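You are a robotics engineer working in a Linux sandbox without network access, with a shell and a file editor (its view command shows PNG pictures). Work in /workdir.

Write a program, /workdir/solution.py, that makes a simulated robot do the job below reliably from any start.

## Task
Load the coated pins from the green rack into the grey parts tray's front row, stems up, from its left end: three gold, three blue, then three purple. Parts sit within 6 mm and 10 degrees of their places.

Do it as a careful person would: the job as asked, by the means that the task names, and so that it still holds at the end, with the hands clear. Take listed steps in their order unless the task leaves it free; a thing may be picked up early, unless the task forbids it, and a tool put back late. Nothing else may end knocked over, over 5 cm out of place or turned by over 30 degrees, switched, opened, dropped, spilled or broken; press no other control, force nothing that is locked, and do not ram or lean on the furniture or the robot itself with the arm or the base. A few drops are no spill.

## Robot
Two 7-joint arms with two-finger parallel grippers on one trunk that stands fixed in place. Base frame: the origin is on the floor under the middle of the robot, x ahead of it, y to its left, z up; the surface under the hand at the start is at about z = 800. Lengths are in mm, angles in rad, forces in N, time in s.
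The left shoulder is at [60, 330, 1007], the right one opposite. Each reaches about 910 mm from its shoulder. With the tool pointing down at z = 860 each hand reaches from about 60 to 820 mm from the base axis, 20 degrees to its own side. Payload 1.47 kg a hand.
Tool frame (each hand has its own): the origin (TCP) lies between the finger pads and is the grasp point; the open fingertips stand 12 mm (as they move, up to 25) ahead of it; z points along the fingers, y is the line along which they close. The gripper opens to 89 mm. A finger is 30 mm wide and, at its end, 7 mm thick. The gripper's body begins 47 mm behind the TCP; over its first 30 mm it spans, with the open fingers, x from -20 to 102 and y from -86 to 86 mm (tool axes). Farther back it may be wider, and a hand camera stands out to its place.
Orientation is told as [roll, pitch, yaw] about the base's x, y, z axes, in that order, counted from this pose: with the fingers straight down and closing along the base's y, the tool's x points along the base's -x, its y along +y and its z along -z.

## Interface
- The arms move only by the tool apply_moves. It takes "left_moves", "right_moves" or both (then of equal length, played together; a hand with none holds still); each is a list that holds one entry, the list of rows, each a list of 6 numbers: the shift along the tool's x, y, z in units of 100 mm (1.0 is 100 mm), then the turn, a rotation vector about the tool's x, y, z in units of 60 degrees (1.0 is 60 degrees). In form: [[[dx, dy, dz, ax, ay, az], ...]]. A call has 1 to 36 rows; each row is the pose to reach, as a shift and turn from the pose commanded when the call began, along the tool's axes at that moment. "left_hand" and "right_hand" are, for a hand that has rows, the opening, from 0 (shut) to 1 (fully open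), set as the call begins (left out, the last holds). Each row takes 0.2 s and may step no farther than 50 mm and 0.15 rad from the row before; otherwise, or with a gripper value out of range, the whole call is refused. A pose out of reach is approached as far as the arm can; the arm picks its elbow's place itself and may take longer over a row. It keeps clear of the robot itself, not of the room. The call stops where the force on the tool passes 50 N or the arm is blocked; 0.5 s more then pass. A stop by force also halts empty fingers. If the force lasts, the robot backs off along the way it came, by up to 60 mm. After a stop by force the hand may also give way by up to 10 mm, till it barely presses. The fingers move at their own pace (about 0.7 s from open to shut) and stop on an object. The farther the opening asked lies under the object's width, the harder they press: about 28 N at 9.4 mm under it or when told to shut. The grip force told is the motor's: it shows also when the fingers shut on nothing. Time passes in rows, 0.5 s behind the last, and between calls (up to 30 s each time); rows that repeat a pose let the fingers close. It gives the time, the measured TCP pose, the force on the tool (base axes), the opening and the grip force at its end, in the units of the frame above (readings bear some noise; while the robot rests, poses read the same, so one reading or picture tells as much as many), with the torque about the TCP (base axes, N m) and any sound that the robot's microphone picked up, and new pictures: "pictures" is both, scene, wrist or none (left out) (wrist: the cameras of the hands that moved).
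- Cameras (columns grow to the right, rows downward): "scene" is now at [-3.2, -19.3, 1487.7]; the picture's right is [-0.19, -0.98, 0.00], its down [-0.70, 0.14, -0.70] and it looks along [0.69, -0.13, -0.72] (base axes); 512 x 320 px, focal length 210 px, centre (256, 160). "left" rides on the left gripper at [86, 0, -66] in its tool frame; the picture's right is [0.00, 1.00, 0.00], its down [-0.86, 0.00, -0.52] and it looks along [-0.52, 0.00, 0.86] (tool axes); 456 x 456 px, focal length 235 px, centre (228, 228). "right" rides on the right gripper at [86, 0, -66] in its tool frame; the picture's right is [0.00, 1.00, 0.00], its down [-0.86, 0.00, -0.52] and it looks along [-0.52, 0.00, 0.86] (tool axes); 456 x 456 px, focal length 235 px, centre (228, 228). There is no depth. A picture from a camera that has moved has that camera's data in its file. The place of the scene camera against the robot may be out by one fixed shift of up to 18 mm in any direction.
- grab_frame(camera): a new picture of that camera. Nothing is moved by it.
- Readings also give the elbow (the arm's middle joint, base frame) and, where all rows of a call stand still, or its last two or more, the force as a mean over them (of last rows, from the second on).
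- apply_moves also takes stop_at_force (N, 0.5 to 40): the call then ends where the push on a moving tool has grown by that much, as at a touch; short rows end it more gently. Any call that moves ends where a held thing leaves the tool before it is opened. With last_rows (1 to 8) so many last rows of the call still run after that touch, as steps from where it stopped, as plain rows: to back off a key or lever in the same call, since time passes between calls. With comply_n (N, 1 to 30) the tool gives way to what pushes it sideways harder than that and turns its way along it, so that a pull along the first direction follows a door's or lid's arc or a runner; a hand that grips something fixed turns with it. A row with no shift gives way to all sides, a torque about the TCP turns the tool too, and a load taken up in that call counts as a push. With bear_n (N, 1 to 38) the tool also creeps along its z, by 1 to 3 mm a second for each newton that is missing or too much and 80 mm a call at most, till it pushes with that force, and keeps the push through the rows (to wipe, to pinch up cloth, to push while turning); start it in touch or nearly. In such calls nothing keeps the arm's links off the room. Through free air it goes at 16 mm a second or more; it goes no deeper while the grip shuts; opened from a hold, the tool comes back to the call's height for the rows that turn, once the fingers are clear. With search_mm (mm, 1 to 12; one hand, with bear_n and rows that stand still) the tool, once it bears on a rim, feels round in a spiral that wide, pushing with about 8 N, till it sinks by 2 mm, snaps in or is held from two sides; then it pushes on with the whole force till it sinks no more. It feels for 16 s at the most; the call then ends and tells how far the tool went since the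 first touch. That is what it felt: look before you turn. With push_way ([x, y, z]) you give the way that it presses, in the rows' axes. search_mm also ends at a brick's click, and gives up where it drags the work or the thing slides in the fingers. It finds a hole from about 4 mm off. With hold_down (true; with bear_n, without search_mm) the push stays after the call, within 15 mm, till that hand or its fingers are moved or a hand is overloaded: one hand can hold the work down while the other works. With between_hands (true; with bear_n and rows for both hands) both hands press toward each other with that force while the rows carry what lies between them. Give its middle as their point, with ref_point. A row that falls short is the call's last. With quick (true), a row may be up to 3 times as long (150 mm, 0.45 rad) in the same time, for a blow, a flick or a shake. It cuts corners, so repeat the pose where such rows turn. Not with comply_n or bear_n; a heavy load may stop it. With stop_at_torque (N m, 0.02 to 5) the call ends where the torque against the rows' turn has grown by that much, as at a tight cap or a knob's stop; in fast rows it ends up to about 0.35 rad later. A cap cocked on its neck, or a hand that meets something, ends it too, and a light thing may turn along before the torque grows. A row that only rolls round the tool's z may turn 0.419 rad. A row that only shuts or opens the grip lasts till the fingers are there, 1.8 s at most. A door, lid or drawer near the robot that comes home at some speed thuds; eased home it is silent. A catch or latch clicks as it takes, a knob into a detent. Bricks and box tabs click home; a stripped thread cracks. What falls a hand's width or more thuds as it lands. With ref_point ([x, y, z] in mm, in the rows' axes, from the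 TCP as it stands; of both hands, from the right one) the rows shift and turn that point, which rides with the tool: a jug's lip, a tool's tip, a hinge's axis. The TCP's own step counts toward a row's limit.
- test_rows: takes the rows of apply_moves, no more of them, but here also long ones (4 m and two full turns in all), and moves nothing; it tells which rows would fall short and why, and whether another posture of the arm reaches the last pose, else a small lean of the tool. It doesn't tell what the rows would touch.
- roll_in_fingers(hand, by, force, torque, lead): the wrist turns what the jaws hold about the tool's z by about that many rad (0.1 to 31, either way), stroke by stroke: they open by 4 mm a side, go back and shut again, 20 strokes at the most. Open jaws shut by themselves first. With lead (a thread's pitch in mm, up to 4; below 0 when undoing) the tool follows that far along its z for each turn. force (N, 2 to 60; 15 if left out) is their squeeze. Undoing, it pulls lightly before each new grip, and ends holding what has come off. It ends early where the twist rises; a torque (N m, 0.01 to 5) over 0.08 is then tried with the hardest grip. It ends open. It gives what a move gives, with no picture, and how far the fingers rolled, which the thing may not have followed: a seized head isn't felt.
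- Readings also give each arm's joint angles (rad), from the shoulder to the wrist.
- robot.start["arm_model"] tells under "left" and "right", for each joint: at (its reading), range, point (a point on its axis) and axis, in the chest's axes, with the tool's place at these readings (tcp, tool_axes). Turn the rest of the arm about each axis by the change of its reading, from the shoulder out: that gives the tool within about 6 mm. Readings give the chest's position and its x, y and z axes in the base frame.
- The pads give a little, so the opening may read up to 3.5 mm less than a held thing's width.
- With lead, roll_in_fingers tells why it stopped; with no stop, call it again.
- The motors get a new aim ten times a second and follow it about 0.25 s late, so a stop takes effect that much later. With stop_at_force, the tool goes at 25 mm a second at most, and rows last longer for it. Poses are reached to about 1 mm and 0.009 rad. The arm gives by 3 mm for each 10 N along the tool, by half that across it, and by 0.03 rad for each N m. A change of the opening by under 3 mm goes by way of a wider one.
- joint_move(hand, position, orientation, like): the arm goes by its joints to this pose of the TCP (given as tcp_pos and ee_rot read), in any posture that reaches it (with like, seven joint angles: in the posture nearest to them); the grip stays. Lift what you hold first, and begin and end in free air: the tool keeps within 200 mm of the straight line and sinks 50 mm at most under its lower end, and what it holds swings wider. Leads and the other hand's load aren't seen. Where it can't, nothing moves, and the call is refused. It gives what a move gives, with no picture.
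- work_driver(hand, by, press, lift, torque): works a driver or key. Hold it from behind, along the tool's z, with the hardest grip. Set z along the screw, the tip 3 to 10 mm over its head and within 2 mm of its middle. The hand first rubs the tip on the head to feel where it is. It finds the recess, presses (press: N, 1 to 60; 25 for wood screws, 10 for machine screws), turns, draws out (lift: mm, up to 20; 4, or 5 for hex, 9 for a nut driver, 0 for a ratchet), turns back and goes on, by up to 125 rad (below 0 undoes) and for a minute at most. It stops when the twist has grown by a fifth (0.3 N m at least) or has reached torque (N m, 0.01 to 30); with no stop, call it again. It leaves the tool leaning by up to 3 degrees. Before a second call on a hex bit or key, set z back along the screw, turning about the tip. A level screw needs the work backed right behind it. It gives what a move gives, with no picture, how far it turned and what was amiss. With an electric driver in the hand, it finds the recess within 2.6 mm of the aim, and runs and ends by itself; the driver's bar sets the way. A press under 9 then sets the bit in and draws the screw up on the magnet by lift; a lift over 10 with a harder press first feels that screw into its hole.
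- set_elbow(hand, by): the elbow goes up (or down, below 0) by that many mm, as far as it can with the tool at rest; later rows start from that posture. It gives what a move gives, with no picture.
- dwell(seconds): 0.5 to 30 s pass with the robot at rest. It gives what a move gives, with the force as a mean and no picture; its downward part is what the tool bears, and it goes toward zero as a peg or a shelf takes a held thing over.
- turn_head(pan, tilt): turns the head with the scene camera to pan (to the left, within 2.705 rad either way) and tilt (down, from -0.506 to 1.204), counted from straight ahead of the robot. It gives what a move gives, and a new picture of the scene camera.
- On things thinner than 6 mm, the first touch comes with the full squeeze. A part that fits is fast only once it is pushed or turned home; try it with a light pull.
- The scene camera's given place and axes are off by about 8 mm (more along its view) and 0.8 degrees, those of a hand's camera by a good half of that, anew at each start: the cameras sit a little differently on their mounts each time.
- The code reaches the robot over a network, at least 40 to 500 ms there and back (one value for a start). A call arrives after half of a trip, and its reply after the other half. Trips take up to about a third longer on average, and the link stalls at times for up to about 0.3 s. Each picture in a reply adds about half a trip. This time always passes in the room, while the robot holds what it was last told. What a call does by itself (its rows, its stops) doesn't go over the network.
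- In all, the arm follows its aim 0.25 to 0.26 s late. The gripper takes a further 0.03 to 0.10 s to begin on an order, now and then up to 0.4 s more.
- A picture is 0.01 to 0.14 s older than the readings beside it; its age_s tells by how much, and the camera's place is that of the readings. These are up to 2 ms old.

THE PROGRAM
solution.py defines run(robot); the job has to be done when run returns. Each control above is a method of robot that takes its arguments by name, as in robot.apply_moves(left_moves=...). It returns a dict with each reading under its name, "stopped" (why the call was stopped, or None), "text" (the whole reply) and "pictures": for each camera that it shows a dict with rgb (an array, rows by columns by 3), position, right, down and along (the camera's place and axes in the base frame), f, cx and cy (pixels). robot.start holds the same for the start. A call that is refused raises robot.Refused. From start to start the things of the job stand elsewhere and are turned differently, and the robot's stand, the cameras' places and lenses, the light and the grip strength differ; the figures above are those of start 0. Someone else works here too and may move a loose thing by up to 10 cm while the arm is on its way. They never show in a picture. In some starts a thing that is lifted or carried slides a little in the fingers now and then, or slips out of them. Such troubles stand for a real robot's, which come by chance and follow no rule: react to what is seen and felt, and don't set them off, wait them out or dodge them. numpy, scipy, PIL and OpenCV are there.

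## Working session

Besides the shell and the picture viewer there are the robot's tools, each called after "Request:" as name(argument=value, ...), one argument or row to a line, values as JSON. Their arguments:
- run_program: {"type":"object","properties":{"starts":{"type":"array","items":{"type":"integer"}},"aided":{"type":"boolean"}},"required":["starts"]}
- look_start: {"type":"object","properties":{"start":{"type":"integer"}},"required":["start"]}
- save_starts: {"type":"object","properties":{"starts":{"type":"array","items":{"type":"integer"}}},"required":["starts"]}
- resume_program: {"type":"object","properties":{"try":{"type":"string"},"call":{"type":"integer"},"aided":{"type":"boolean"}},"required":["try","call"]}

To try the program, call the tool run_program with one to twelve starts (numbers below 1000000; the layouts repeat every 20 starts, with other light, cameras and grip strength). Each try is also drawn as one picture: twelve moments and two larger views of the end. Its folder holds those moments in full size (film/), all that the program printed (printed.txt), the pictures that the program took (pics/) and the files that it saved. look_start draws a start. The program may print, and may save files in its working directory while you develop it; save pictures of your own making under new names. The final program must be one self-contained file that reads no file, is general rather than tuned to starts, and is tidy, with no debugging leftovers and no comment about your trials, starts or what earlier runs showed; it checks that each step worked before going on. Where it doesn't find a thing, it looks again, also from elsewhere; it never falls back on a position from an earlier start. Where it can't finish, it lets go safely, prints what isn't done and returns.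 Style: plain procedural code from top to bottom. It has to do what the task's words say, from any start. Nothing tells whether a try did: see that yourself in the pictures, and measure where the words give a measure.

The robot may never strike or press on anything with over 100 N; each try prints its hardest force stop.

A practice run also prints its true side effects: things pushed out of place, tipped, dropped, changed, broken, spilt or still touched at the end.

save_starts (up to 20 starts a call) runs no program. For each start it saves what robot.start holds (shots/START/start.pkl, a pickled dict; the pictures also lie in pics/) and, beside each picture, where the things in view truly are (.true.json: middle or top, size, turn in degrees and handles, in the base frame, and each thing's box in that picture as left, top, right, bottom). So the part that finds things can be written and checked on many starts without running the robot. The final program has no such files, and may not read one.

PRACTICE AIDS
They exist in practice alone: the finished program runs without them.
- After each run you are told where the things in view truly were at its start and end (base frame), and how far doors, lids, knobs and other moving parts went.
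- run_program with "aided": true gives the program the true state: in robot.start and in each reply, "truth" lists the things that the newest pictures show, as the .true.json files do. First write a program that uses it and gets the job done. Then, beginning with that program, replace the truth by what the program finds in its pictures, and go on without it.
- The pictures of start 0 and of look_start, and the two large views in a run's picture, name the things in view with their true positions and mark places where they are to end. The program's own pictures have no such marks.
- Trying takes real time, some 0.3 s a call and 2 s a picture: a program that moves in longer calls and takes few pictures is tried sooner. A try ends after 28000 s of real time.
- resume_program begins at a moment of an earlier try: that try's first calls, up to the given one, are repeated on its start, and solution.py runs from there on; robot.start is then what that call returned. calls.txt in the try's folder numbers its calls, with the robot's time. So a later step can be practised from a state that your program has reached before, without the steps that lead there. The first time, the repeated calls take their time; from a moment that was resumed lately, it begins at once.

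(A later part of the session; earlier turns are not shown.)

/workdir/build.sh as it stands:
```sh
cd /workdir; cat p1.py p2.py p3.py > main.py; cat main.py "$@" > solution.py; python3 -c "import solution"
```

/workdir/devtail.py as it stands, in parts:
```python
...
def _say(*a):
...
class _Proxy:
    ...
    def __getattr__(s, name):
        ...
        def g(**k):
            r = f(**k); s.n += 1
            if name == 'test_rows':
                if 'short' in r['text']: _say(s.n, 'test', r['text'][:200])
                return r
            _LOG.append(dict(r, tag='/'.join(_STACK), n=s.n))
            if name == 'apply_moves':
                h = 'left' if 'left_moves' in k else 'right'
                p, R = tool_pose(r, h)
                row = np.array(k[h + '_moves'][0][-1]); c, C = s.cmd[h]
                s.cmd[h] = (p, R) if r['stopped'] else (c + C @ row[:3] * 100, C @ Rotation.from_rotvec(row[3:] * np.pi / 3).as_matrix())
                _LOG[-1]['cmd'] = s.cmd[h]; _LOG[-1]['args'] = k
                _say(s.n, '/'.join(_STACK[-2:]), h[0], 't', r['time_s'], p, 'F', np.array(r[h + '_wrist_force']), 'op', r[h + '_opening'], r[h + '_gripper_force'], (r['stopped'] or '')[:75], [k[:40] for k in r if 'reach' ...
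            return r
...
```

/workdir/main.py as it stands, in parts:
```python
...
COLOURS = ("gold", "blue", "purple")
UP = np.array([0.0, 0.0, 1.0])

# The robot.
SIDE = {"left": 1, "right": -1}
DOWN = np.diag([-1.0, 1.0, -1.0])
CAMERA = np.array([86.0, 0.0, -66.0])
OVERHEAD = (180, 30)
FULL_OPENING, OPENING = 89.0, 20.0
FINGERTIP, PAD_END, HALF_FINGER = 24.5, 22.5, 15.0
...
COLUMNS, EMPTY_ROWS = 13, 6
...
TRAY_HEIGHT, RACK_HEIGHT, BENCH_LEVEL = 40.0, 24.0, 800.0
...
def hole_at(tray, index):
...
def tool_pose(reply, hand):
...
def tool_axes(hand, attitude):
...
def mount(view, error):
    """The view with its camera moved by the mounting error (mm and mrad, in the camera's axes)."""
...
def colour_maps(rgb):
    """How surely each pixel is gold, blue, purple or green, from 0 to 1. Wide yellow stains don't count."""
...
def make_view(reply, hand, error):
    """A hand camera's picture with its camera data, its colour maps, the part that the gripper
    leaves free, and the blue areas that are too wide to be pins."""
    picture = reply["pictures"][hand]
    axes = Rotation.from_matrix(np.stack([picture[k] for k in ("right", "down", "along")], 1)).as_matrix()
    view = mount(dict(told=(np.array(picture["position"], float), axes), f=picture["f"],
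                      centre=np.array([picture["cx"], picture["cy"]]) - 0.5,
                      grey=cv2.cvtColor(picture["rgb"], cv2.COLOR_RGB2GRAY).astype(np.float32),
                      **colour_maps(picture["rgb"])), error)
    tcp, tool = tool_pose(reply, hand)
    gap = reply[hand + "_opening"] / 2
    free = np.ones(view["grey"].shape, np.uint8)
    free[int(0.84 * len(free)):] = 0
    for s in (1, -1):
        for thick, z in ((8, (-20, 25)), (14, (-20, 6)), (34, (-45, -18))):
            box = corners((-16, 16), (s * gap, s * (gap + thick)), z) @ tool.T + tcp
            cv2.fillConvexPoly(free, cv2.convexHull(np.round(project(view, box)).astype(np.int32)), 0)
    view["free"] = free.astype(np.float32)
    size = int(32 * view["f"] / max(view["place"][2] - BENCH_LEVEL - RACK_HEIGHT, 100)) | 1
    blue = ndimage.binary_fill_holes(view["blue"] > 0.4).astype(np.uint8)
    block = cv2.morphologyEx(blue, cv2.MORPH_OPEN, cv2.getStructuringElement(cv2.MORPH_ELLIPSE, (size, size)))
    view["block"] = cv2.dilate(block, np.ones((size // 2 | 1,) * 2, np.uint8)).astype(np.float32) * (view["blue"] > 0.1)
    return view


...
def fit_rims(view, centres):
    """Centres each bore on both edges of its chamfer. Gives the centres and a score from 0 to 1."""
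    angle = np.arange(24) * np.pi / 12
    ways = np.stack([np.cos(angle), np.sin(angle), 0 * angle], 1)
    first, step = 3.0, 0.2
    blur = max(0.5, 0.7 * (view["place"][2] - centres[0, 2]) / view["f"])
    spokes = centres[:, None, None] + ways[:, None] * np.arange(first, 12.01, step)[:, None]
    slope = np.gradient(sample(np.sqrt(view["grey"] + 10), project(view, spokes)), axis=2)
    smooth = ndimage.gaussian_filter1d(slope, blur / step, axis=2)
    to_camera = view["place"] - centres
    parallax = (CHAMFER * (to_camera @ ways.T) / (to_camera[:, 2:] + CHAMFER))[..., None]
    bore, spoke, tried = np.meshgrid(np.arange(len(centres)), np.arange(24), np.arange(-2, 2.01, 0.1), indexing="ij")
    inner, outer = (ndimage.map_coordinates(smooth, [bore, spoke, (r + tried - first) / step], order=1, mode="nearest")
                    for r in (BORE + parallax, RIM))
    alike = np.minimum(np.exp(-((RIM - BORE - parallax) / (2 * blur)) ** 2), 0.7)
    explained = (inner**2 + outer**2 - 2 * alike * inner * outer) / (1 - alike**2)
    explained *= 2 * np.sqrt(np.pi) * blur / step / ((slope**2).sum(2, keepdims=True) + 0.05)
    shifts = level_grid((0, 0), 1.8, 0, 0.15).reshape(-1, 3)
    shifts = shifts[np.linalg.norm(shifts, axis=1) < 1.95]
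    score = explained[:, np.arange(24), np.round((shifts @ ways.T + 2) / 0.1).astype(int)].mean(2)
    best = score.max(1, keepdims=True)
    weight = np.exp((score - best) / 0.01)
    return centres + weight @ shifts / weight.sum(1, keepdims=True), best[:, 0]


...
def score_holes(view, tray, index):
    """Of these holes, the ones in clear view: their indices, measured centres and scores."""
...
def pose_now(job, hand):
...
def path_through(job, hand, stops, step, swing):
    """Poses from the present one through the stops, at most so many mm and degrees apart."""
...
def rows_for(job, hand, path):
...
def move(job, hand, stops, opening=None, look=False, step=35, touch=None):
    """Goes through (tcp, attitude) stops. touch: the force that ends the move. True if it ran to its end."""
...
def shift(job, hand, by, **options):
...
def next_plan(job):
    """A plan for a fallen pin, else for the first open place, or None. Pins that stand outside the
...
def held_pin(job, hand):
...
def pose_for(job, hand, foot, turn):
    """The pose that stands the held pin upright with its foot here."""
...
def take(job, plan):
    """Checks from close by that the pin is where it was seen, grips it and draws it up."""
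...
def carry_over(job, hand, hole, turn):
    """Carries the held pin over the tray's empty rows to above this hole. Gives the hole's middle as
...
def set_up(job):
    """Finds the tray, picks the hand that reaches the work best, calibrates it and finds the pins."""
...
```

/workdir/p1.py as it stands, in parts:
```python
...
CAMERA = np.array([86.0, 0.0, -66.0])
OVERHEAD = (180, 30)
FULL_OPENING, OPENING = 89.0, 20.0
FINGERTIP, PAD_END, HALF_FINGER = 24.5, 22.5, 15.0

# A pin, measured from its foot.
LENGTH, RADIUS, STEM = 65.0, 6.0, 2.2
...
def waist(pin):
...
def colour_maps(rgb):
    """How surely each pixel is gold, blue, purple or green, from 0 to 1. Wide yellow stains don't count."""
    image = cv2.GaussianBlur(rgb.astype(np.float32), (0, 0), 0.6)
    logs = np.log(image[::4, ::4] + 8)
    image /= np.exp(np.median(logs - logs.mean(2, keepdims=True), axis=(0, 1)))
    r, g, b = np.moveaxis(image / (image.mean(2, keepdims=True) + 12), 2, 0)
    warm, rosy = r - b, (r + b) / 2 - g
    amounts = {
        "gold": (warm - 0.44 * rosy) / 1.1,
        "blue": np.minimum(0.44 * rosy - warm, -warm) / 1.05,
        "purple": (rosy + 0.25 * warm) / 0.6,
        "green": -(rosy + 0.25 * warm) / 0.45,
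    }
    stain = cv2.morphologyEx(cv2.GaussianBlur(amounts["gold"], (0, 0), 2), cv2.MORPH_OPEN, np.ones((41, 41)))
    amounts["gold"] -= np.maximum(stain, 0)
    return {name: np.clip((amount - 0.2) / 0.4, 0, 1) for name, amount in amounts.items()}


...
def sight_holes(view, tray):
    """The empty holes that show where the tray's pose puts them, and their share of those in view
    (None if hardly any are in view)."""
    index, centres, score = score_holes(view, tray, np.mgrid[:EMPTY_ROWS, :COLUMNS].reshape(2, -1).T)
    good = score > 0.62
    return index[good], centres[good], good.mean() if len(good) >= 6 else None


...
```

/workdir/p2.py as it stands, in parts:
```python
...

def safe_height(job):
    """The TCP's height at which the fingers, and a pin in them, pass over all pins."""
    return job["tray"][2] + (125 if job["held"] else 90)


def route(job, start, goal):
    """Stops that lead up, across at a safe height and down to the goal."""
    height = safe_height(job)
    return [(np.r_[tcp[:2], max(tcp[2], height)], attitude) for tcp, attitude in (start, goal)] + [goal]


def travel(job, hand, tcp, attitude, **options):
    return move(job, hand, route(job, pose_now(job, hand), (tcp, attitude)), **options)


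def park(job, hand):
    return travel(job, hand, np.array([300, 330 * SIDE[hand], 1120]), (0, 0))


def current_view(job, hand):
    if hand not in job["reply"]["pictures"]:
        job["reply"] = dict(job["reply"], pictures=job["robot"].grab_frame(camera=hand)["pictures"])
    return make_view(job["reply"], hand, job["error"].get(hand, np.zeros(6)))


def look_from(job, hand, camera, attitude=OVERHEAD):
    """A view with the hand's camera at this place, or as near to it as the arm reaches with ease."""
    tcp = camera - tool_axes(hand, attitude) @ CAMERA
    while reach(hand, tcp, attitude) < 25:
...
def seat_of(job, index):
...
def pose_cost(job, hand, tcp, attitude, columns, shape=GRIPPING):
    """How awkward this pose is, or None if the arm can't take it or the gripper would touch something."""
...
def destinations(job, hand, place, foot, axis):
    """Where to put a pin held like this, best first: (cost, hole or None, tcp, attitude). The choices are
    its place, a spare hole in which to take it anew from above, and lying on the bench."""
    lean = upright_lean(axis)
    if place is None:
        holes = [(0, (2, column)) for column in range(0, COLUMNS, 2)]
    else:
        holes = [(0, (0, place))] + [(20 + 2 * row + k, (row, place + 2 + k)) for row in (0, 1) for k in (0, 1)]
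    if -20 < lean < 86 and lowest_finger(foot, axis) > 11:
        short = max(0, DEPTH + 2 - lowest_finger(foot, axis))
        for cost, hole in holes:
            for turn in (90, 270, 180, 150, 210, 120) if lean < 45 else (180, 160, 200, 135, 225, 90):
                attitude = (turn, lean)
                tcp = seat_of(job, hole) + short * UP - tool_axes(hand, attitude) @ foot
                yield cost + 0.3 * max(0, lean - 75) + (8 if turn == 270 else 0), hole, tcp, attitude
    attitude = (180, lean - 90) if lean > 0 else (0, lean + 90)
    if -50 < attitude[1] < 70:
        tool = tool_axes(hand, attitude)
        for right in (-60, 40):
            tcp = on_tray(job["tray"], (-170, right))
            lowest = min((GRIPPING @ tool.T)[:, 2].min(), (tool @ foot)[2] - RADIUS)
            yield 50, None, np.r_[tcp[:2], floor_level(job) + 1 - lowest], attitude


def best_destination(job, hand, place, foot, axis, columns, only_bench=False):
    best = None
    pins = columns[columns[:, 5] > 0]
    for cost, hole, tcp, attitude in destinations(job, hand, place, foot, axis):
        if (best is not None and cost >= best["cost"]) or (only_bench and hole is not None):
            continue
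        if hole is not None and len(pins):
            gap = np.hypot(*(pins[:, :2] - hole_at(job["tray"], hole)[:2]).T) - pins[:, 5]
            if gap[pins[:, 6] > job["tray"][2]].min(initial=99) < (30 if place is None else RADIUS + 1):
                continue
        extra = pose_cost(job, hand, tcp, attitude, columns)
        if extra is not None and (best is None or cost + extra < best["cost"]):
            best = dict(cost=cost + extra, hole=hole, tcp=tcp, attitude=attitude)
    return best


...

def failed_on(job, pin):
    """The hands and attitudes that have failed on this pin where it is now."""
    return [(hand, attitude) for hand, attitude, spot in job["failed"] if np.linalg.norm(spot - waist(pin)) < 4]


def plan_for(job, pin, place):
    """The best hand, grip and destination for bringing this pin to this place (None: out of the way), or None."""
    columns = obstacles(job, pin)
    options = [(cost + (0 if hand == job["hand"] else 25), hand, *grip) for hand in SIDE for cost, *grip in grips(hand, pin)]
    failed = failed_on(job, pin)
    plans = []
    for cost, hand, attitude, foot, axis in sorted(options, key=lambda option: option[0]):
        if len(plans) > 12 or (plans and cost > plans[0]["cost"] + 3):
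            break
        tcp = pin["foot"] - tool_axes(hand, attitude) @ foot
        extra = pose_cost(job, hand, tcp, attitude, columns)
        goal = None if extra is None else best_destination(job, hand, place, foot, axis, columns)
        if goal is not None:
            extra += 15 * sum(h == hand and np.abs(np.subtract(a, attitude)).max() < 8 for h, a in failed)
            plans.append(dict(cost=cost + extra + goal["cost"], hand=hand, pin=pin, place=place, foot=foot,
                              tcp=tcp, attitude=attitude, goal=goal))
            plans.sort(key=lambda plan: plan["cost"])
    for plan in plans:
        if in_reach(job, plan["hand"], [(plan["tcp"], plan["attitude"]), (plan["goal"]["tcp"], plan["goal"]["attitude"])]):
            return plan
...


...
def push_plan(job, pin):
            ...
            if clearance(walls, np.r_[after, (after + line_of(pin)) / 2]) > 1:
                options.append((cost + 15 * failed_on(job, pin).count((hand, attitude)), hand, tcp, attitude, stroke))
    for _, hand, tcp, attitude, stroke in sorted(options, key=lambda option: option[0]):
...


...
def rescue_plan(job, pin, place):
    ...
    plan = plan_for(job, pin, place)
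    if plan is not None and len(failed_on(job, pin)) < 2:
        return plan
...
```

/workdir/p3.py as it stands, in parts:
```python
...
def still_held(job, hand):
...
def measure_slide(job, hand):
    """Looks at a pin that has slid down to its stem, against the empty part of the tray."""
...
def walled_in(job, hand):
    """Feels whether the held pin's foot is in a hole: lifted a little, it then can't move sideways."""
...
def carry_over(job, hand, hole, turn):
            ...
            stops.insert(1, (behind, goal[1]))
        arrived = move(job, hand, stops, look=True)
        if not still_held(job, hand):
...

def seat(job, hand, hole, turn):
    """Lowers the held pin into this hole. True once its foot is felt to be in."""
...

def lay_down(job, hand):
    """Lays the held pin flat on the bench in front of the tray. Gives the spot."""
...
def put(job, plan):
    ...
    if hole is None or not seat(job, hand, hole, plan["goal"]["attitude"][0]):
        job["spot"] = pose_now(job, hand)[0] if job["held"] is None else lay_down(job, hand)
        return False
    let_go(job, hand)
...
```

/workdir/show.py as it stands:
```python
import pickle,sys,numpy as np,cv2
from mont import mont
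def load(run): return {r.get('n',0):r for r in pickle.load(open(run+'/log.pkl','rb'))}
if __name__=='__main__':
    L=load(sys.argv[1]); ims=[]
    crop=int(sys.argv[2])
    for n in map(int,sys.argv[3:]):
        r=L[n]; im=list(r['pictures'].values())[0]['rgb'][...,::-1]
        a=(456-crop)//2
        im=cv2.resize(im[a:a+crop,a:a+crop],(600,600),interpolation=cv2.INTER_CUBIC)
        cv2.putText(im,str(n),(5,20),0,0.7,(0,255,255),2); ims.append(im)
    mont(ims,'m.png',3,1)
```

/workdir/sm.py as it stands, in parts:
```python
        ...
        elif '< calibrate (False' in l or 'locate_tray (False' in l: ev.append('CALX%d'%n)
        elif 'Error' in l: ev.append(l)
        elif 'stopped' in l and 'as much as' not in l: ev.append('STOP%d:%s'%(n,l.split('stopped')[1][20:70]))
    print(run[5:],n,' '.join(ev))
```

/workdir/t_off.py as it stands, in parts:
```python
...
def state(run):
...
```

```bash
cd /workdir && cat > exptail.py <<'E'

def run(robot):
    robot=_Proxy(robot)
    job = dict(robot=robot, reply=robot.start, hand="left", turn=dict(left=0.0, right=0.0), error={},
               aim={hand: tool_pose(robot.start, hand) for hand in SIDE},
               tray=np.array([0, 0, BENCH_LEVEL + TRAY_HEIGHT, 0]), tray_seen=False,
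               racks=[], pins=[], held=None, spot=None, failed=[])
    set_up(job); hand=job['hand']
    plan=next_plan(job); take(job,plan)
    mid=carry_over(job,hand,(0,0),90)
    def truth():
        r=robot.grab_frame(camera=hand); tcp,tool=tool_pose(job['reply'],hand)
        t=min((t for t in r['truth'] if 'coated' in t['name']),key=lambda t:np.linalg.norm(t['centre']-tcp))
        return tool.T@(t['centre']-tcp),t['tilt']
    _say('X start',truth())
    for name in ('comply','search','bear'):
        for off in ((-1.2,0),(1,0),(-1.2,2),(-3.4,0),(1.5,2.5)):
            tcp,att=pose_for(job,hand,mid+[*off,3],90)
            move(job,hand,[(tcp+5*UP,att),(tcp,att)],step=5)
            t0=job['reply']['time_s']; way=(tool_axes(hand,att).T@-UP).tolist()
            if name=='comply':
                r=robot.apply_moves(**rows_for(job,hand,path_through(job,hand,[(tcp-21*UP,att)],2,7)),comply_n=1.5,stop_at_force=12)
            elif name=='search':
                r=robot.apply_moves(**{hand+'_moves':[[[0]*6]*3]},bear_n=10,search_mm=4,push_way=way)
            else:
                r=robot.apply_moves(**{hand+'_moves':[[[0]*6]*15]},bear_n=10,comply_n=1.5,push_way=way)
            job['reply']=r; job['aim'][hand]=tool_pose(r,hand)
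            tx=r['text'].split('head pan')[1].split('\n',1)[1].replace('\n',' | ')
            _say('X',name,off,'dt',r['time_s']-t0,'foot',held_pin(job,hand)['foot']-mid,pose_now(job,hand)[1],'F',np.array(r[hand+'_wrist_force']),tx[:330])
            shift(job,hand,25*UP,step=5)
            _say('X    after',truth())
    pickle.dump([robot.start] + _LOG, open('log.pkl', 'wb'))
E
sh build.sh devtail.py exptail.py
```

```text
(no output)
```

Request:
run_program(
  starts=[24],
  aided=true,
)

```text
start 24: the program crashed; ended at 77 s after 22 calls; force stops 0; side effects: coated gold is still touched; picture: runs/015_start24/film.png
truly, at the start (base frame, mm): coated pin middle [612.0, 21.0, 840.0], turned -90.0 degrees; coated pin middle [544.0, 21.0, 840.0], turned -90.0 degrees; coated pin middle [680.0, 21.0, 840.0], turned -90.0 degrees; coated pin middle [578.0, 21.0, 840.0], turned -90.0 degrees; coated pin middle [646.0, 21.0, 840.0], turned -90.0 degrees; coated pin middle [544.0, -13.0, 840.0], turned -90.0 degrees; coated pin middle [578.0, -13.0, 840.0], turned -90.0 degrees; coated pin middle [646.0, -13.0, 840.0], turned -90.0 degrees; coated pin middle [612.0, -13.0, 840.0], turned -90.0 degrees; pin rack middle [615.0, 120.0, 812.0], turned -90.0 degrees; infeed rack middle [612.0, 4.0, 812.0], turned -90.0 degrees; parts tray middle [660.0, -256.0, 820.0], turned -89.0 degrees
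truly, at the end (base frame, mm): coated pin middle [612.0, 21.0, 840.0], turned -90.0 degrees; coated pin middle [531.0, -142.0, 856.0], turned 0.0 degrees; coated pin middle [680.0, 21.0, 840.0], turned -90.0 degrees; coated pin middle [578.0, 21.0, 840.0], turned -90.0 degrees; coated pin middle [646.0, 21.0, 840.0], turned -90.0 degrees; coated pin middle [544.0, -13.0, 840.0], turned -90.0 degrees; coated pin middle [578.0, -13.0, 840.0], turned -90.0 degrees; coated pin middle [646.0, -13.0, 840.0], turned -90.0 degrees; coated pin middle [612.0, -13.0, 840.0], turned -90.0 degrees; infeed rack middle [612.0, 4.0, 812.0], turned -90.0 degrees; parts tray middle [660.0, -256.0, 820.0], turned -89.0 degrees; scorched pin middle [722.0, -138.0, 855.0], turned -33.0 degrees; steel pin middle [722.0, -159.0, 855.0], turned 4.0 degrees; steel pin middle [722.0, -179.0, 855.0], turned 41.0 degrees; steel pin middle [723.0, -199.0, 855.0], turned 78.0 degrees; steel pin middle [723.0, -219.0, 855.0], turned 115.0 degrees
Traceback (most recent call last):
  File "solution.py", line 1308, in run
    tx=r['text'].split('head pan')[1].split('\n',1)[1].replace('\n',' | ')
       ~~~~~~~~~~~~~~~~~~~~~~~~~~~~~~~~~~~~~~~~~~~~^^^
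IndexError: list index out of range
```

```bash
cd /workdir && grep "^X" runs/015_start24/out.txt | sed 's/, /,/g'; tail -3 runs/015_start24/out.txt | cut -c1-300
```

```text
X start ([-3.2,0.8,11.6] 0)
X start ([-3.2, 0.8, 11.6] 0)
21  r t 74.1 [531.1, -140.7, 887.6] F [-0.8, 0.8, -0.8] op 12.1 25.0  
22  r t 77.0 [531.3, -139.0, 867.1] F [0.2, 0.2, -0.4] op 12.1 25.0  
```

```bash
cd /workdir && python3 - <<'E'
s=open('exptail.py').read()
s=s.replace("tx=r['text'].split('head pan')[1].split('\\n',1)[1].replace('\\n',' | ')","tx=' | '.join(l for l in r['text'].split('\\n') if not l.startswith(('left_','right_','time','chest','head','right joints','left joints')))")
s=s.replace("    for name in (","""    rng=np.random.default_rng(0); A=[];B=[]
    for k in range(12):
        move(job,hand,[(mid+[rng.uniform(0,60),rng.uniform(-40,40),rng.uniform(100,110)],((60,120,180,240)[k%4 if k//4%2==0 else 3-k%4],0))])
        r=robot.grab_frame(camera=hand); tcp,tool=tool_pose(job['reply'],hand)
        t=min((t for t in r['truth'] if 'coated' in t['name']),key=lambda t:np.linalg.norm(t['centre']-tcp))
        A.append(np.c_[tool,np.eye(3)][:2,[0,1,3,4]]); B.append((t['centre']-tcp)[:2])
    _say('X bias',np.linalg.lstsq(np.concatenate(A),np.concatenate(B),rcond=None)[0],job['held'],job['tray'])
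    mid=carry_over(job,hand,(0,0),90)
    for name in (""")
open('exptail.py','w').write(s)
E
sh build.sh devtail.py exptail.py
```

```text
(no output)
```

Request:
run_program(
  starts=[24],
  aided=true,
)

```text
start 24: the program ran to its end; ended at 225 s after 105 calls; force stops 0; side effects: coated gold is still touched; picture: runs/016_start24/film.png
truly, at the start (base frame, mm): coated pin middle [612.0, 21.0, 840.0], turned -90.0 degrees; coated pin middle [544.0, 21.0, 840.0], turned -90.0 degrees; coated pin middle [680.0, 21.0, 840.0], turned -90.0 degrees; coated pin middle [578.0, 21.0, 840.0], turned -90.0 degrees; coated pin middle [646.0, 21.0, 840.0], turned -90.0 degrees; coated pin middle [544.0, -13.0, 840.0], turned -90.0 degrees; coated pin middle [578.0, -13.0, 840.0], turned -90.0 degrees; coated pin middle [646.0, -13.0, 840.0], turned -90.0 degrees; coated pin middle [612.0, -13.0, 840.0], turned -90.0 degrees; pin rack middle [615.0, 120.0, 812.0], turned -90.0 degrees; infeed rack middle [612.0, 4.0, 812.0], turned -90.0 degrees; parts tray middle [660.0, -256.0, 820.0], turned -89.0 degrees
truly, at the end (base frame, mm): coated pin middle [612.0, 21.0, 840.0], turned -90.0 degrees; coated pin middle [531.0, -142.0, 873.0], turned -10.0 degrees; coated pin middle [680.0, 21.0, 840.0], turned -90.0 degrees; coated pin middle [578.0, 21.0, 840.0], turned -90.0 degrees; coated pin middle [646.0, 21.0, 840.0], turned -90.0 degrees; coated pin middle [544.0, -13.0, 840.0], turned -90.0 degrees; coated pin middle [578.0, -13.0, 840.0], turned -90.0 degrees; coated pin middle [646.0, -13.0, 840.0], turned -90.0 degrees; coated pin middle [612.0, -13.0, 840.0], turned -90.0 degrees; infeed rack middle [612.0, 4.0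, 812.0], turned -90.0 degrees; parts tray middle [660.0, -256.0, 820.0], turned -89.0 degrees; scorched pin middle [722.0, -138.0, 855.0], turned -33.0 degrees; steel pin middle [722.0, -159.0, 855.0], turned 4.0 degrees; steel pin middle [722.0, -179.0, 855.0], turned 41.0 degrees; steel pin middle [723.0, -199.0, 855.0], turned 78.0 degrees; steel pin middle [723.0, -219.0, 855.0], turned 115.0 degrees
```

```bash
cd /workdir && grep "^X" runs/016_start24/out.txt | sed 's/, /,/g'; tail -1 runs/016_start24/out.txt | cut -c1-300
```

```text
X start ([-3.3,0.3,12.6] 0)
X bias [-2.4,0.1,-0.0,0.1] {colour=gold width=12.0 foot=[-1.2,-0.0,43.8] axis=[-0.0,0.0,-1.0]} [532.2,-141.9,841.0,0.0]
X comply (-1.2 0) dt 2.8 foot [-2.4,0.7,-15.5] [90.0,0.0] F [-0.6,-0.5,3.9] 
X    after ([-2.4,-0.0,14.4] 0)
X comply (1 0) dt 1.4 foot [0.4,-0.3,-0.2] [90.0,-0.1] F [-1.1,0.9,-0.7] stopped in row 4 (right hand): the force on the tool changed by as much as was asked; the commanded pose now lies on the row's line,as far along as the tool got
X    after ([-2.9,0.1,14.5] 0)
X comply (-1.2 2) dt 2.8 foot [-1.6,1.6,-15.6] [90.0,-0.1] F [-0.7,0.1,4.1] 
X    after ([-2.6,0.0,13.8] 0)
X comply (-3.4 0) dt 2.6 foot [-2.1,0.8,-15.5] [90.0,0.0] F [-1.9,-0.7,6.1] 
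X    after ([-2.0,-0.1,14.5] 0)
X comply (1.5 2.5) dt 1.4 foot [0.5,3.2,-0.0] [90.0,-0.2] F [-3.3,-1.1,1.0] stopped in row 5 (right hand): the force on the tool changed by as much as was asked; the commanded pose now lies on the row's line,as far along as the tool got
X    after ([-2.1,0.1,13.5] 0)
X search (-1.2 0) dt 9.5 foot [-2.0,0.9,-15.4] [90.3,1.4] F [-0.3,-0.3,1.2] the right tool went since the first touch: [-1.9,-1.0,0.2] | stopped in row 3 (right hand): it sank and bears again,or is held from two sides; the commanded pose is now the measured one
X    after ([-2.4,0.3,14.0] 1)
X search (1 0) dt 6.1 foot [-0.9,0.8,-15.4] [90.5,1.2] F [0.0,-0.2,0.0] the right tool went since the first touch: [-3.0,0.3,-16.8] | stopped in row 3 (right hand): it sank and bears again,or is held from two sides; the commanded pose is now the measured one
X    after ([-2.1,-0.3,13.5] 1)
X search (-1.2 2) dt 6.9 foot [-2.2,1.2,-15.3] [90.7,-0.3] F [0.9,0.0,0.3] the right tool went since the first touch: [-2.4,-0.8,0.1] | stopped in row 3 (right hand): it sank and bears again,or is held from two sides; the commanded pose is now the measured one
X    after ([-2.3,0.5,13.6] 0)
X search (-3.4 0) dt 8.5 foot [-0.9,2.3,-15.6] [89.9,-0.6] F [-0.7,0.3,0.4] the right tool went since the first touch: [2.2,1.9,0.1] | stopped in row 3 (right hand): it sank and bears again,or is held from two sides; the commanded pose is now the measured one
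X    after ([-2.3,0.3,14.2] 1)
X search (1.5 2.5) dt 6.0 foot [-1.2,2.2,-15.5] [89.9,-0.4] F [0.5,0.0,0.7] the right tool went since the first touch: [-4.6,-0.4,-16.9] | stopped in row 3 (right hand): it sank and bears again,or is held from two sides; the commanded pose is now the measured one
X    after ([-2.8,-0.2,13.8] 1)
X bear (-1.2 0) dt 3.6 foot [-0.8,0.6,-15.6] [90.0,0.1] F [0.3,0.4,8.7] 
X    after ([-1.8,-0.1,13.5] 0)
X bear (1 0) dt 3.7 foot [-0.9,0.9,-15.9] [90.1,0.2] F [-0.7,0.5,10.0] 
X    after ([-2.7,0.2,13.3] 0)
X bear (-1.2 2) dt 3.6 foot [-0.6,2.2,-15.8] [90.1,-0.1] F [0.6,0.0,8.4] 
X    after ([-2.5,-0.1,13.9] 1)
X bear (-3.4 0) dt 3.6 foot [-1.6,0.8,-15.7] [90.1,0.2] F [-0.1,1.8,9.6] 
X    after ([-2.7,0.1,13.5] 1)
X bear (1.5 2.5) dt 3.6 foot [-0.7,1.0,-15.7] [89.9,-0.2] F [-0.7,-0.9,9.6] 
X    after ([-2.2,0.1,14.2] 1)
X    after ([-2.2, 0.1, 14.2] 1)
```

```bash
cd /workdir && cat > t_bias.py <<'E'
import sys,glob,numpy as np
from show import load
from main import *
np.set_printoptions(suppress=True,precision=2,linewidth=200)
a=np.radians(31.15); NOM=np.array([[0,1,0],[-np.cos(a),0,-np.sin(a)],[-np.sin(a),0,np.cos(a)]]).T
for run in sorted(glob.glob('runs/013_*')):
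    L=load(run); A=[];B=[];C=[];D=[]
    for n,r in L.items():
        if n and 'args' in r and r['pictures']:
            h=list(r['pictures'])[0]
            if n<5: continue
            p=r['pictures'][h]; tcp,tool=tool_pose(r,h)
            ax=Rotation.from_matrix(np.stack([p[k] for k in ("right","down","along")],1)).as_matrix()
            A.append(np.c_[np.eye(3),tool]); B.append(p['position']-tcp-tool@CAMERA)
            D.append(1000*Rotation.from_matrix(ax@(tool@NOM).T).as_rotvec())
    A=np.concatenate(A);out=[]
    for Y in (B,D):
        Y=np.concatenate(Y); x=np.linalg.lstsq(A,Y,rcond=None)[0]; out+= [x[:3],x[3:],round((A@x-Y).std(),2),'|']
    print(run[9:],*out)
print(p['position'],p['right'],r[h+'_ee_rot'])
E
python3 t_bias.py
```

```text
start20 [-1.03  0.28  1.3 ] [ 0.43  0.07 -0.19] 0.15 | [-1.37  0.05  0.87] [0.14 0.18 0.7 ] 0.5 |
start21 [0.16 0.29 0.  ] [ 0.49  0.   -0.29] 0.16 | [ 0.59 -0.48  0.37] [-0.08  0.04  0.03] 0.6 |
start22 [-0.7  -1.13  1.61] [ 0.42 -0.06 -0.23] 0.16 | [-0.96  0.24 -1.09] [ 0.18  0.09 -0.55] 0.55 |
start23 [-0.11  0.25  0.25] [ 0.31 -0.04 -0.08] 0.16 | [ 0.5  -0.03  1.96] [-0.27  0.11  0.77] 0.61 |
start24 [1.09 0.04 1.41] [ 0.42 -0.04 -0.17] 0.15 | [-1.63 -1.01 -0.07] [-0.17  0.24  0.74] 0.6 |
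start25 [0.34 0.13 0.23] [ 0.4   0.01 -0.07] 0.15 | [ 2.31  0.51 -0.66] [0.08 0.05 0.  ] 0.63 |
start26 [1.26 0.18 1.57] [ 0.37 -0.01 -0.2 ] 0.16 | [-0.27 -1.78 -0.67] [-0.27  0.16  0.03] 0.6 |
start27 [ 0.26  0.11 -0.01] [ 0.44  0.01 -0.33] 0.14 | [-0.56  0.3   0.48] [ 0.22  0.35 -0.24] 0.53 |
start28 [-0.46 -1.08  1.46] [ 0.43  0.02 -0.26] 0.16 | [0.84 0.25 0.25] [ 0.23 -0.01 -0.3 ] 0.62 |
start29 [-0.04  0.4  -0.04] [ 0.46  0.06 -0.37] 0.15 | [-0.1   1.61 -0.15] [ 0.16  0.29 -0.01] 0.6 |
start30 [-1.01 -0.12  0.99] [ 0.52  0.02 -0.39] 0.14 | [-0.05 -0.23  0.47] [-0.29  0.38  0.78] 0.59 |
start31 [0.3  0.32 0.17] [ 0.38  0.05 -0.15] 0.17 | [-0.86  0.65 -0.81] [ 0.24  0.26 -0.06] 0.58 |
[ 488.4 -143.7 1035.2] [-0. -1. -0.] [0.0, -0.004, 0.002]
```

```bash
cd /workdir && python3 - <<'E'
s=open('p1.py').read()
s=s.replace('''CAMERA = np.array([86.0, 0.0, -66.0])
''','''CAMERA = np.array([86.0, 0.0, -66.0])
CAMERA_AXES = Rotation.from_euler("zy", [90, -31.15], degrees=True).as_matrix()
''')
old=s[s.index('    axes = Rotation.from_matrix(np.stack([picture[k]'):s.index('    gap = reply[hand + "_opening"] / 2')]
new='''    tcp, tool = tool_pose(reply, hand)
    view = mount(dict(told=(tcp + tool @ CAMERA, tool @ CAMERA_AXES), f=picture["f"],
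                      centre=np.array([picture["cx"], picture["cy"]]) - 0.5,
                      grey=cv2.GaussianBlur(picture["rgb"].mean(2, dtype=np.float32), (0, 0), PRE),
                      **colour_maps(picture["rgb"])), error)
'''
s=s.replace(old,new)
s=s.replace("blur = max(0.5, 0.7 * (view","blur = max(MINB, MOD * (view")
s=s.replace("UP = np.array([0.0, 0.0, 1.0])","UP = np.array([0.0, 0.0, 1.0])\nPRE, MOD, MINB = 0.01, 0.7, 0.5")
open('p1.py','w').write(s)
E
sh build.sh; cat > t_sc.py <<'E'
import sys,glob,re,numpy as np,main,pickle
from main import *
from show import load
from t_off import state
np.set_printoptions(suppress=True,precision=2,linewidth=200)
print(CAMERA_AXES.T)
data=[]
for run in sorted(glob.glob('runs/01[23]_*')):
    L=load(run); tray,hand,err=state(run)
    cal=[r for n,r in L.items() if n and r['pictures'] and hand in r['pictures'] and r['tag'].endswith('calibrate')][:5]
    car=[r for n,r in L.items() if n and r['pictures'] and hand in r['pictures'] and r['tag'].endswith('carry_over') and r[hand+'_opening']>10][:1]
    data.append((run,tray,hand,err,cal,car))
pickle.dump(data,open('sc.pkl','wb'))
E
python3 t_sc.py; cat > t_sc2.py <<'E'
import pickle,main,numpy as np
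from main import *
np.set_printoptions(suppress=True,precision=2,linewidth=200)
data=pickle.load(open('sc.pkl','rb'))
IDX=np.mgrid[:EMPTY_ROWS, :COLUMNS].reshape(2, -1).T
for cfg in ((0.01,0.7,0.5),(0.6,0.8,0.5),(0.6,0.95,0.5),(0.8,1.0,0.6),(0.8,1.15,0.6)):
    main.PRE,main.MOD,main.MINB=cfg; G=[];Bd=[];E=[]
    for run,tray,hand,err,cal,car in data:
        g=[];b=[];sights=[]
        for r in cal[::2]+car:
            v=make_view(r,hand,err)
            i,c,s=score_holes(v,tray,IDX); g+=list(s); E.append((c-hole_at(tray,i))[:,:2].std(0).mean())
            for off in ((5,0),(0,6),(14,9),(0,-290)):
                b+=list(score_holes(v,tray+[*off,0,0],IDX[::3])[2])
        G.append(np.percentile(g,20)); Bd.append(np.percentile(b,97))
    print(cfg,'good p20',np.sort(G)[[0,1,2,10,-1]],'bad p97',np.sort(Bd)[[0,10,-2,-1]],np.median(E).round(3))
E
python3 t_sc2.py
```

```text
[[ 0.    1.    0.  ]
 [-0.86  0.   -0.52]
 [-0.52  0.    0.86]]
(0.01, 0.7, 0.5) good p20 [0.49 0.54 0.58 0.75 0.83] bad p97 [0.36 0.48 0.55 0.55] 0.275
(0.6, 0.8, 0.5) good p20 [0.57 0.65 0.7  0.81 0.87] bad p97 [0.46 0.53 0.66 0.69] 0.3
(0.6, 0.95, 0.5) good p20 [0.61 0.69 0.74 0.81 0.87] bad p97 [0.51 0.58 0.71 0.75] 0.313
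(0.8, 1.0, 0.6) good p20 [0.64 0.73 0.77 0.85 0.89] bad p97 [0.55 0.62 0.75 0.79] 0.331
(0.8, 1.15, 0.6) good p20 [0.68 0.75 0.8  0.85 0.88] bad p97 [0.59 0.67 0.8  0.85] 0.365
```

```bash
cd /workdir && cat > t_sc2.py <<'E'
import pickle,main,numpy as np
from main import *
np.set_printoptions(suppress=True,precision=2,linewidth=200)
data=pickle.load(open('sc.pkl','rb'))
IDX=np.mgrid[:EMPTY_ROWS, :COLUMNS].reshape(2, -1).T
OUT=np.array([(r,c) for r in range(-2,6) for c in (-3,-2,-1,13,14,15)]+[(r,c) for r in (-1,-2) for c in range(13)])
for cfg in ((0.01,0.7,0.5),(0.5,0.8,0.5),(0.6,0.85,0.5),(0.7,0.9,0.6)):
    main.PRE,main.MOD,main.MINB=cfg; G=[];Bd=[];E=[];G0=[];B2=[]
    for run,tray,hand,err,cal,car in data:
        g=[];b=[];sights=[]
        for k,r in enumerate(cal[::2]+car):
            v=make_view(r,hand,err)
            i,c,s=score_holes(v,tray,IDX); g+=list(s)
            if k==0: G0.append(np.percentile(s,10)); Bd.append(np.sort(score_holes(v,tray,OUT)[2])[-2])
            else: b+=list(score_holes(v,tray+[14,9,0,0],IDX[::2])[2])
        G.append(np.percentile(g,20)); B2.append(np.percentile(b,90))
    print(cfg,'good p20',np.sort(G)[[0,1,2,10]],'far p10',np.sort(G0)[[0,1,2,10]],'outside 2nd',np.sort(Bd)[[10,-2,-1]],'between p90',np.sort(B2)[[10,-2,-1]])
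E
python3 t_sc2.py
```

```text
(0.01, 0.7, 0.5) good p20 [0.49 0.54 0.58 0.75] far p10 [0.5  0.5  0.54 0.78] outside 2nd [0.45 0.52 0.52] between p90 [0.19 0.24 0.24]
(0.5, 0.8, 0.5) good p20 [0.55 0.64 0.69 0.79] far p10 [0.56 0.57 0.69 0.83] outside 2nd [0.49 0.56 0.56] between p90 [0.21 0.25 0.26]
(0.6, 0.85, 0.5) good p20 [0.58 0.67 0.72 0.81] far p10 [0.6  0.61 0.78 0.85] outside 2nd [0.51 0.58 0.58] between p90 [0.22 0.25 0.27]
(0.7, 0.9, 0.6) good p20 [0.61 0.69 0.74 0.83] far p10 [0.63 0.64 0.83 0.87] outside 2nd [0.53 0.59 0.62] between p90 [0.23 0.26 0.28]
```

```bash
cd /workdir && tail -22 runs/016_start24/out.txt | grep -v "^X" | cut -c1-150; python3 - <<'E'
from show import load
L=load('runs/016_start24')
for n in (99,103):
    if n in L: print(n,[l for l in L[n]['text'].split('\n') if not l.startswith(('left','chest','head'))])
E
```

```text
88  r t 196.4 [530.2, -141.2, 887.5] F [0.0, -0.6, -0.3] op 11.6 24.6  
90  r t 198.0 [533.1, -140.7, 887.8] F [-0.7, -0.1, 0.5] op 11.6 25.4  
91  r t 201.7 [531.6, -139.9, 868.9] F [-0.7, 0.5, 10.0] op 11.6 25.0  
92  r t 203.6 [529.9, -140.3, 889.3] F [0.1, -0.6, -0.7] op 11.6 24.7  
94  r t 205.1 [531.1, -138.1, 887.3] F [0.2, -0.6, -0.7] op 11.6 24.3  
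95  r t 208.7 [531.4, -138.3, 869.0] F [0.6, 0.0, 8.4] op 11.6 24.9  
96  r t 210.5 [529.3, -138.4, 887.9] F [-1.1, -1.5, 0.6] op 11.6 24.5  
98  r t 212.2 [529.8, -140.8, 887.6] F [-0.3, 0.5, -0.2] op 11.6 24.8  
99  r t 215.8 [530.4, -140.0, 869.1] F [-0.1, 1.8, 9.6] op 11.6 25.0  
100  r t 217.6 [529.1, -140.4, 886.5] F [-0.9, 1.0, -0.6] op 11.6 25.0  
102  r t 219.3 [532.8, -138.5, 888.6] F [-0.3, 0.6, 0.7] op 11.6 25.1  
103  r t 222.9 [531.5, -139.4, 869.1] F [-0.7, -0.9, 9.6] op 11.6 25.0  
104  r t 224.7 [531.0, -139.7, 887.2] F [-0.1, 0.5, 0.0] op 11.6 25.1  
99 ['time_s: 215.8', 'right_tcp_pos: [530.4, -140.0, 869.1]', 'right_ee_rot: [0.005, 0.004, -1.572]', 'right_wrist_force: [-0.1, 1.8, 9.6]', 'right_mean force: [-0.48, 0.95, 6.3]', 'right_moment: [-0.01, 0.03, -0.01]', 'right_opening: 11.6', 'right_gripper_force: 25.0', 'right_joint angles: [0.159, 0.241, 0.236, 2.046, -0.072, 0.855, -1.134]', 'right_elbow: [177.3, -300.2, 1279.7]', "right joints allow a turn about the tool's z of: [4.363, -2.443]"]
103 ['time_s: 222.9', 'right_tcp_pos: [531.5, -139.4, 869.1]', 'right_ee_rot: [0.002, -0.004, -1.569]', 'right_wrist_force: [-0.7, -0.9, 9.6]', 'right_mean force: [-1.77, -0.43, 5.87]', 'right_moment: [0.0, 0.01, 0.01]', 'right_opening: 11.6', 'right_gripper_force: 25.0', 'right_joint angles: [0.161, 0.251, 0.236, 2.03, -0.08, 0.869, -1.131]', 'right_elbow: [178.9, -299.6, 1277.6]', "right joints allow a turn about the tool's z of: [4.363, -2.443]"]
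```

```bash
cd /workdir && python3 - <<'E'
s=open('p1.py').read()
s=s.replace("\nPRE, MOD, MINB = 0.01, 0.7, 0.5","").replace("(0, 0), PRE)","(0, 0), 0.6)").replace("max(MINB, MOD * (view","max(0.5, 0.85 * (view")
s=s.replace("    good = score > 0.62\n    return index[good], centres[good], good.mean()","    good = score > 0.5\n    return index[good], centres[good], good.mean()")
open('p1.py','w').write(s)

s=open('p2.py').read()
old=s[s.index("def safe_height"):s.index("def park(")]
new='''def route(job, start, goal):
    """Stops that lead up, across and down to the goal. The fingers, and a pin in them, pass over all
    pins; fingers that are near level pass higher, for the forearm's sake."""
    height = job["tray"][2] + (230 if max(start[1][1], goal[1][1]) > STEEP else 125 if job["held"] else 90)
    return [(np.r_[tcp[:2], max(tcp[2], height)], attitude) for tcp, attitude in (start, goal)] + [goal]


def follow(job, hand, stops, opening=None, look=False):
    """Goes along a route, and raises a low elbow before the hand comes down at its end."""
    if stops[-1][1][1] > STEEP or job["reply"][hand + "_elbow"][2] < 1100:
        if not move(job, hand, stops[:-1], opening):
            return False
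        if job["reply"][hand + "_elbow"][2] < 1250:
            job["reply"] = job["robot"].set_elbow(hand=hand, by=1280 - job["reply"][hand + "_elbow"][2])
        stops = stops[-1:]
    return move(job, hand, stops, opening, look)


def travel(job, hand, tcp, attitude, **options):
    return follow(job, hand, route(job, pose_now(job, hand), (tcp, attitude)), **options)


'''
s=s.replace(old,new)
s=s.replace("if lean < 45 else (180, 160","if lean < STEEP else (180, 160")
s=s.replace('''        extra = pose_cost(job, hand, tcp, attitude, columns)
        if extra is not None and (best is None''','''        extra = pose_cost(job, hand, tcp, attitude, columns)
        cost += 0 if hole is None else setback(job, hand, attitude, seat_of(job, hole))
        if extra is not None and (best is None''')
old=s[s.index("def failed_on"):s.index("def plan_for")]
s=s.replace(old,"")
s=s.replace("def best_destination(",'''def failures_at(job, spot):
    return [(hand, attitude) for hand, attitude, place in job["failed"] if np.linalg.norm(place - spot) < 4]


def setback(job, hand, attitude, spot):
    """The cost of trying again what has already failed at this spot."""
    return 15 * sum(h == hand and np.abs(np.subtract(a, attitude)).max() < 8 for h, a in failures_at(job, spot))


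def best_destination(''')
s=s.replace("    failed = failed_on(job, pin)\n","")
s=s.replace("            extra += 15 * sum(h == hand and np.abs(np.subtract(a, attitude)).max() < 8 for h, a in failed)\n","            extra += setback(job, hand, attitude, waist(pin))\n")
s=s.replace("cost + 15 * failed_on(job, pin).count((hand, attitude))","cost + setback(job, hand, attitude, waist(pin))")
s=s.replace("len(failed_on(job, pin)) < 2","len(failures_at(job, waist(pin))) < 2")
open('p2.py','w').write(s)

s=open('p1.py').read()
s=s.replace("OVERHEAD = (180, 30)\n","OVERHEAD, STEEP = (180, 30), 45\n")
open('p1.py','w').write(s)

s=open('p3.py').read()
s=s.replace("arrived = move(job, hand, stops, look=True)","arrived = follow(job, hand, stops, look=True)")
old=s[s.index("def seat("):s.index("def lay_down")]
new='''def press_in(job, hand, force, feel_round):
    """Lets the held pin sink under a light push, then takes the push off. Meanwhile the hand gives way
    sideways, or feels round for the hole."""
    way = tool_pose(job["reply"], hand)[1].T @ -UP
    options = {"search_mm": 4} if feel_round else {"comply_n": 1.5}
    rows = {hand + "_moves": [[[0.0] * 6] * (3 if feel_round else 16)]}
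    job["reply"] = job["robot"].apply_moves(bear_n=force, push_way=way.tolist(), **rows, **options)
    tcp, tool = tool_pose(job["reply"], hand)
    job["aim"][hand] = tcp - GIVE * max(0, job["reply"][hand + "_wrist_force"][2]) * UP, tool
    shift(job, hand, 0 * UP)


def seat(job, hand, hole, turn):
    """Lowers the held pin into this hole. True once its foot is felt to be in."""
    middle = None
    for attempt, aside in enumerate((0, 0, 0, 4, -4, 8, -8)):
        if still_held(job, hand) and middle is None:
            middle = carry_over(job, hand, hole, turn)
        if not still_held(job, hand) or middle is None:
            return False
        if job["reply"][hand + "_opening"] < job["held"]["width"] - 1.5:
            measure_slide(job, hand)
            middle = None
            continue
        firm = job["held"]["width"] > 2 * RADIUS - 1.5
        target = middle + aside * tool_axes(hand, (turn, 0))[:, 0] + (5 if firm else 12) * UP
        tcp, attitude = pose_for(job, hand, target, turn)
        move(job, hand, [(np.r_[tcp[:2], pose_now(job, hand)[0][2]], attitude), (tcp, attitude)], step=5, touch=4)
        if still_held(job, hand):
            press_in(job, hand, 10 if firm else 6, attempt > 0)
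        if not still_held(job, hand):
            return False
        sunk = middle[2] - held_pin(job, hand)["foot"][2]
        if sunk > 8 and job["reply"][hand + "_opening"] > 2 * RADIUS - 1.5:
            return True
        if walled_in(job, hand):
            shift(job, hand, -4 * UP, step=2, touch=3)
            return still_held(job, hand)
        if job["held"] is not None and sunk < 0:
            job["held"]["foot"] = job["held"]["foot"] + sunk * job["held"]["axis"]
        shift(job, hand, 8 * UP)
    return False


'''
s=s.replace(old,new)
s=s.replace('''        job["spot"] = pose_now(job, hand)[0] if job["held"] is None else lay_down(job, hand)
''','''        if hole is not None and job["held"] is not None:
            job["failed"].append((hand, plan["goal"]["attitude"], seat_of(job, hole)))
        job["spot"] = pose_now(job, hand)[0] if job["held"] is None else lay_down(job, hand)
''')
open('p3.py','w').write(s)
s=open('p1.py').read()
s=s.replace("FINGERTIP, PAD_END, HALF_FINGER = 24.5, 22.5, 15.0\n","FINGERTIP, PAD_END, HALF_FINGER = 24.5, 22.5, 15.0\nGIVE = 0.6  # mm for each N of push\n")
open('p1.py','w').write(s)
s=open('devtail.py').read()
s=s.replace("            if name == 'apply_moves':","            if name == 'set_elbow': _say(s.n, 'ELBOW', k, r[k['hand'] + '_elbow'], r[k['hand'] + '_tcp_pos'], r['stopped'])\n            if name == 'apply_moves':")
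open('devtail.py','w').write(s)
s=open('sm.py').read()
s=s.replace("'as much as' not in l:","'as much as' not in l and 'it sank' not in l:").replace("        elif 'Error' in l","        elif 'ELBOW' in l: ev.append('E')\n        elif 'Error' in l")
open('sm.py','w').write(s)
E
grep -n "safe_height\|failed_on" p*.py droptail.py; sh build.sh devtail.py
```

```text
(no output)
```

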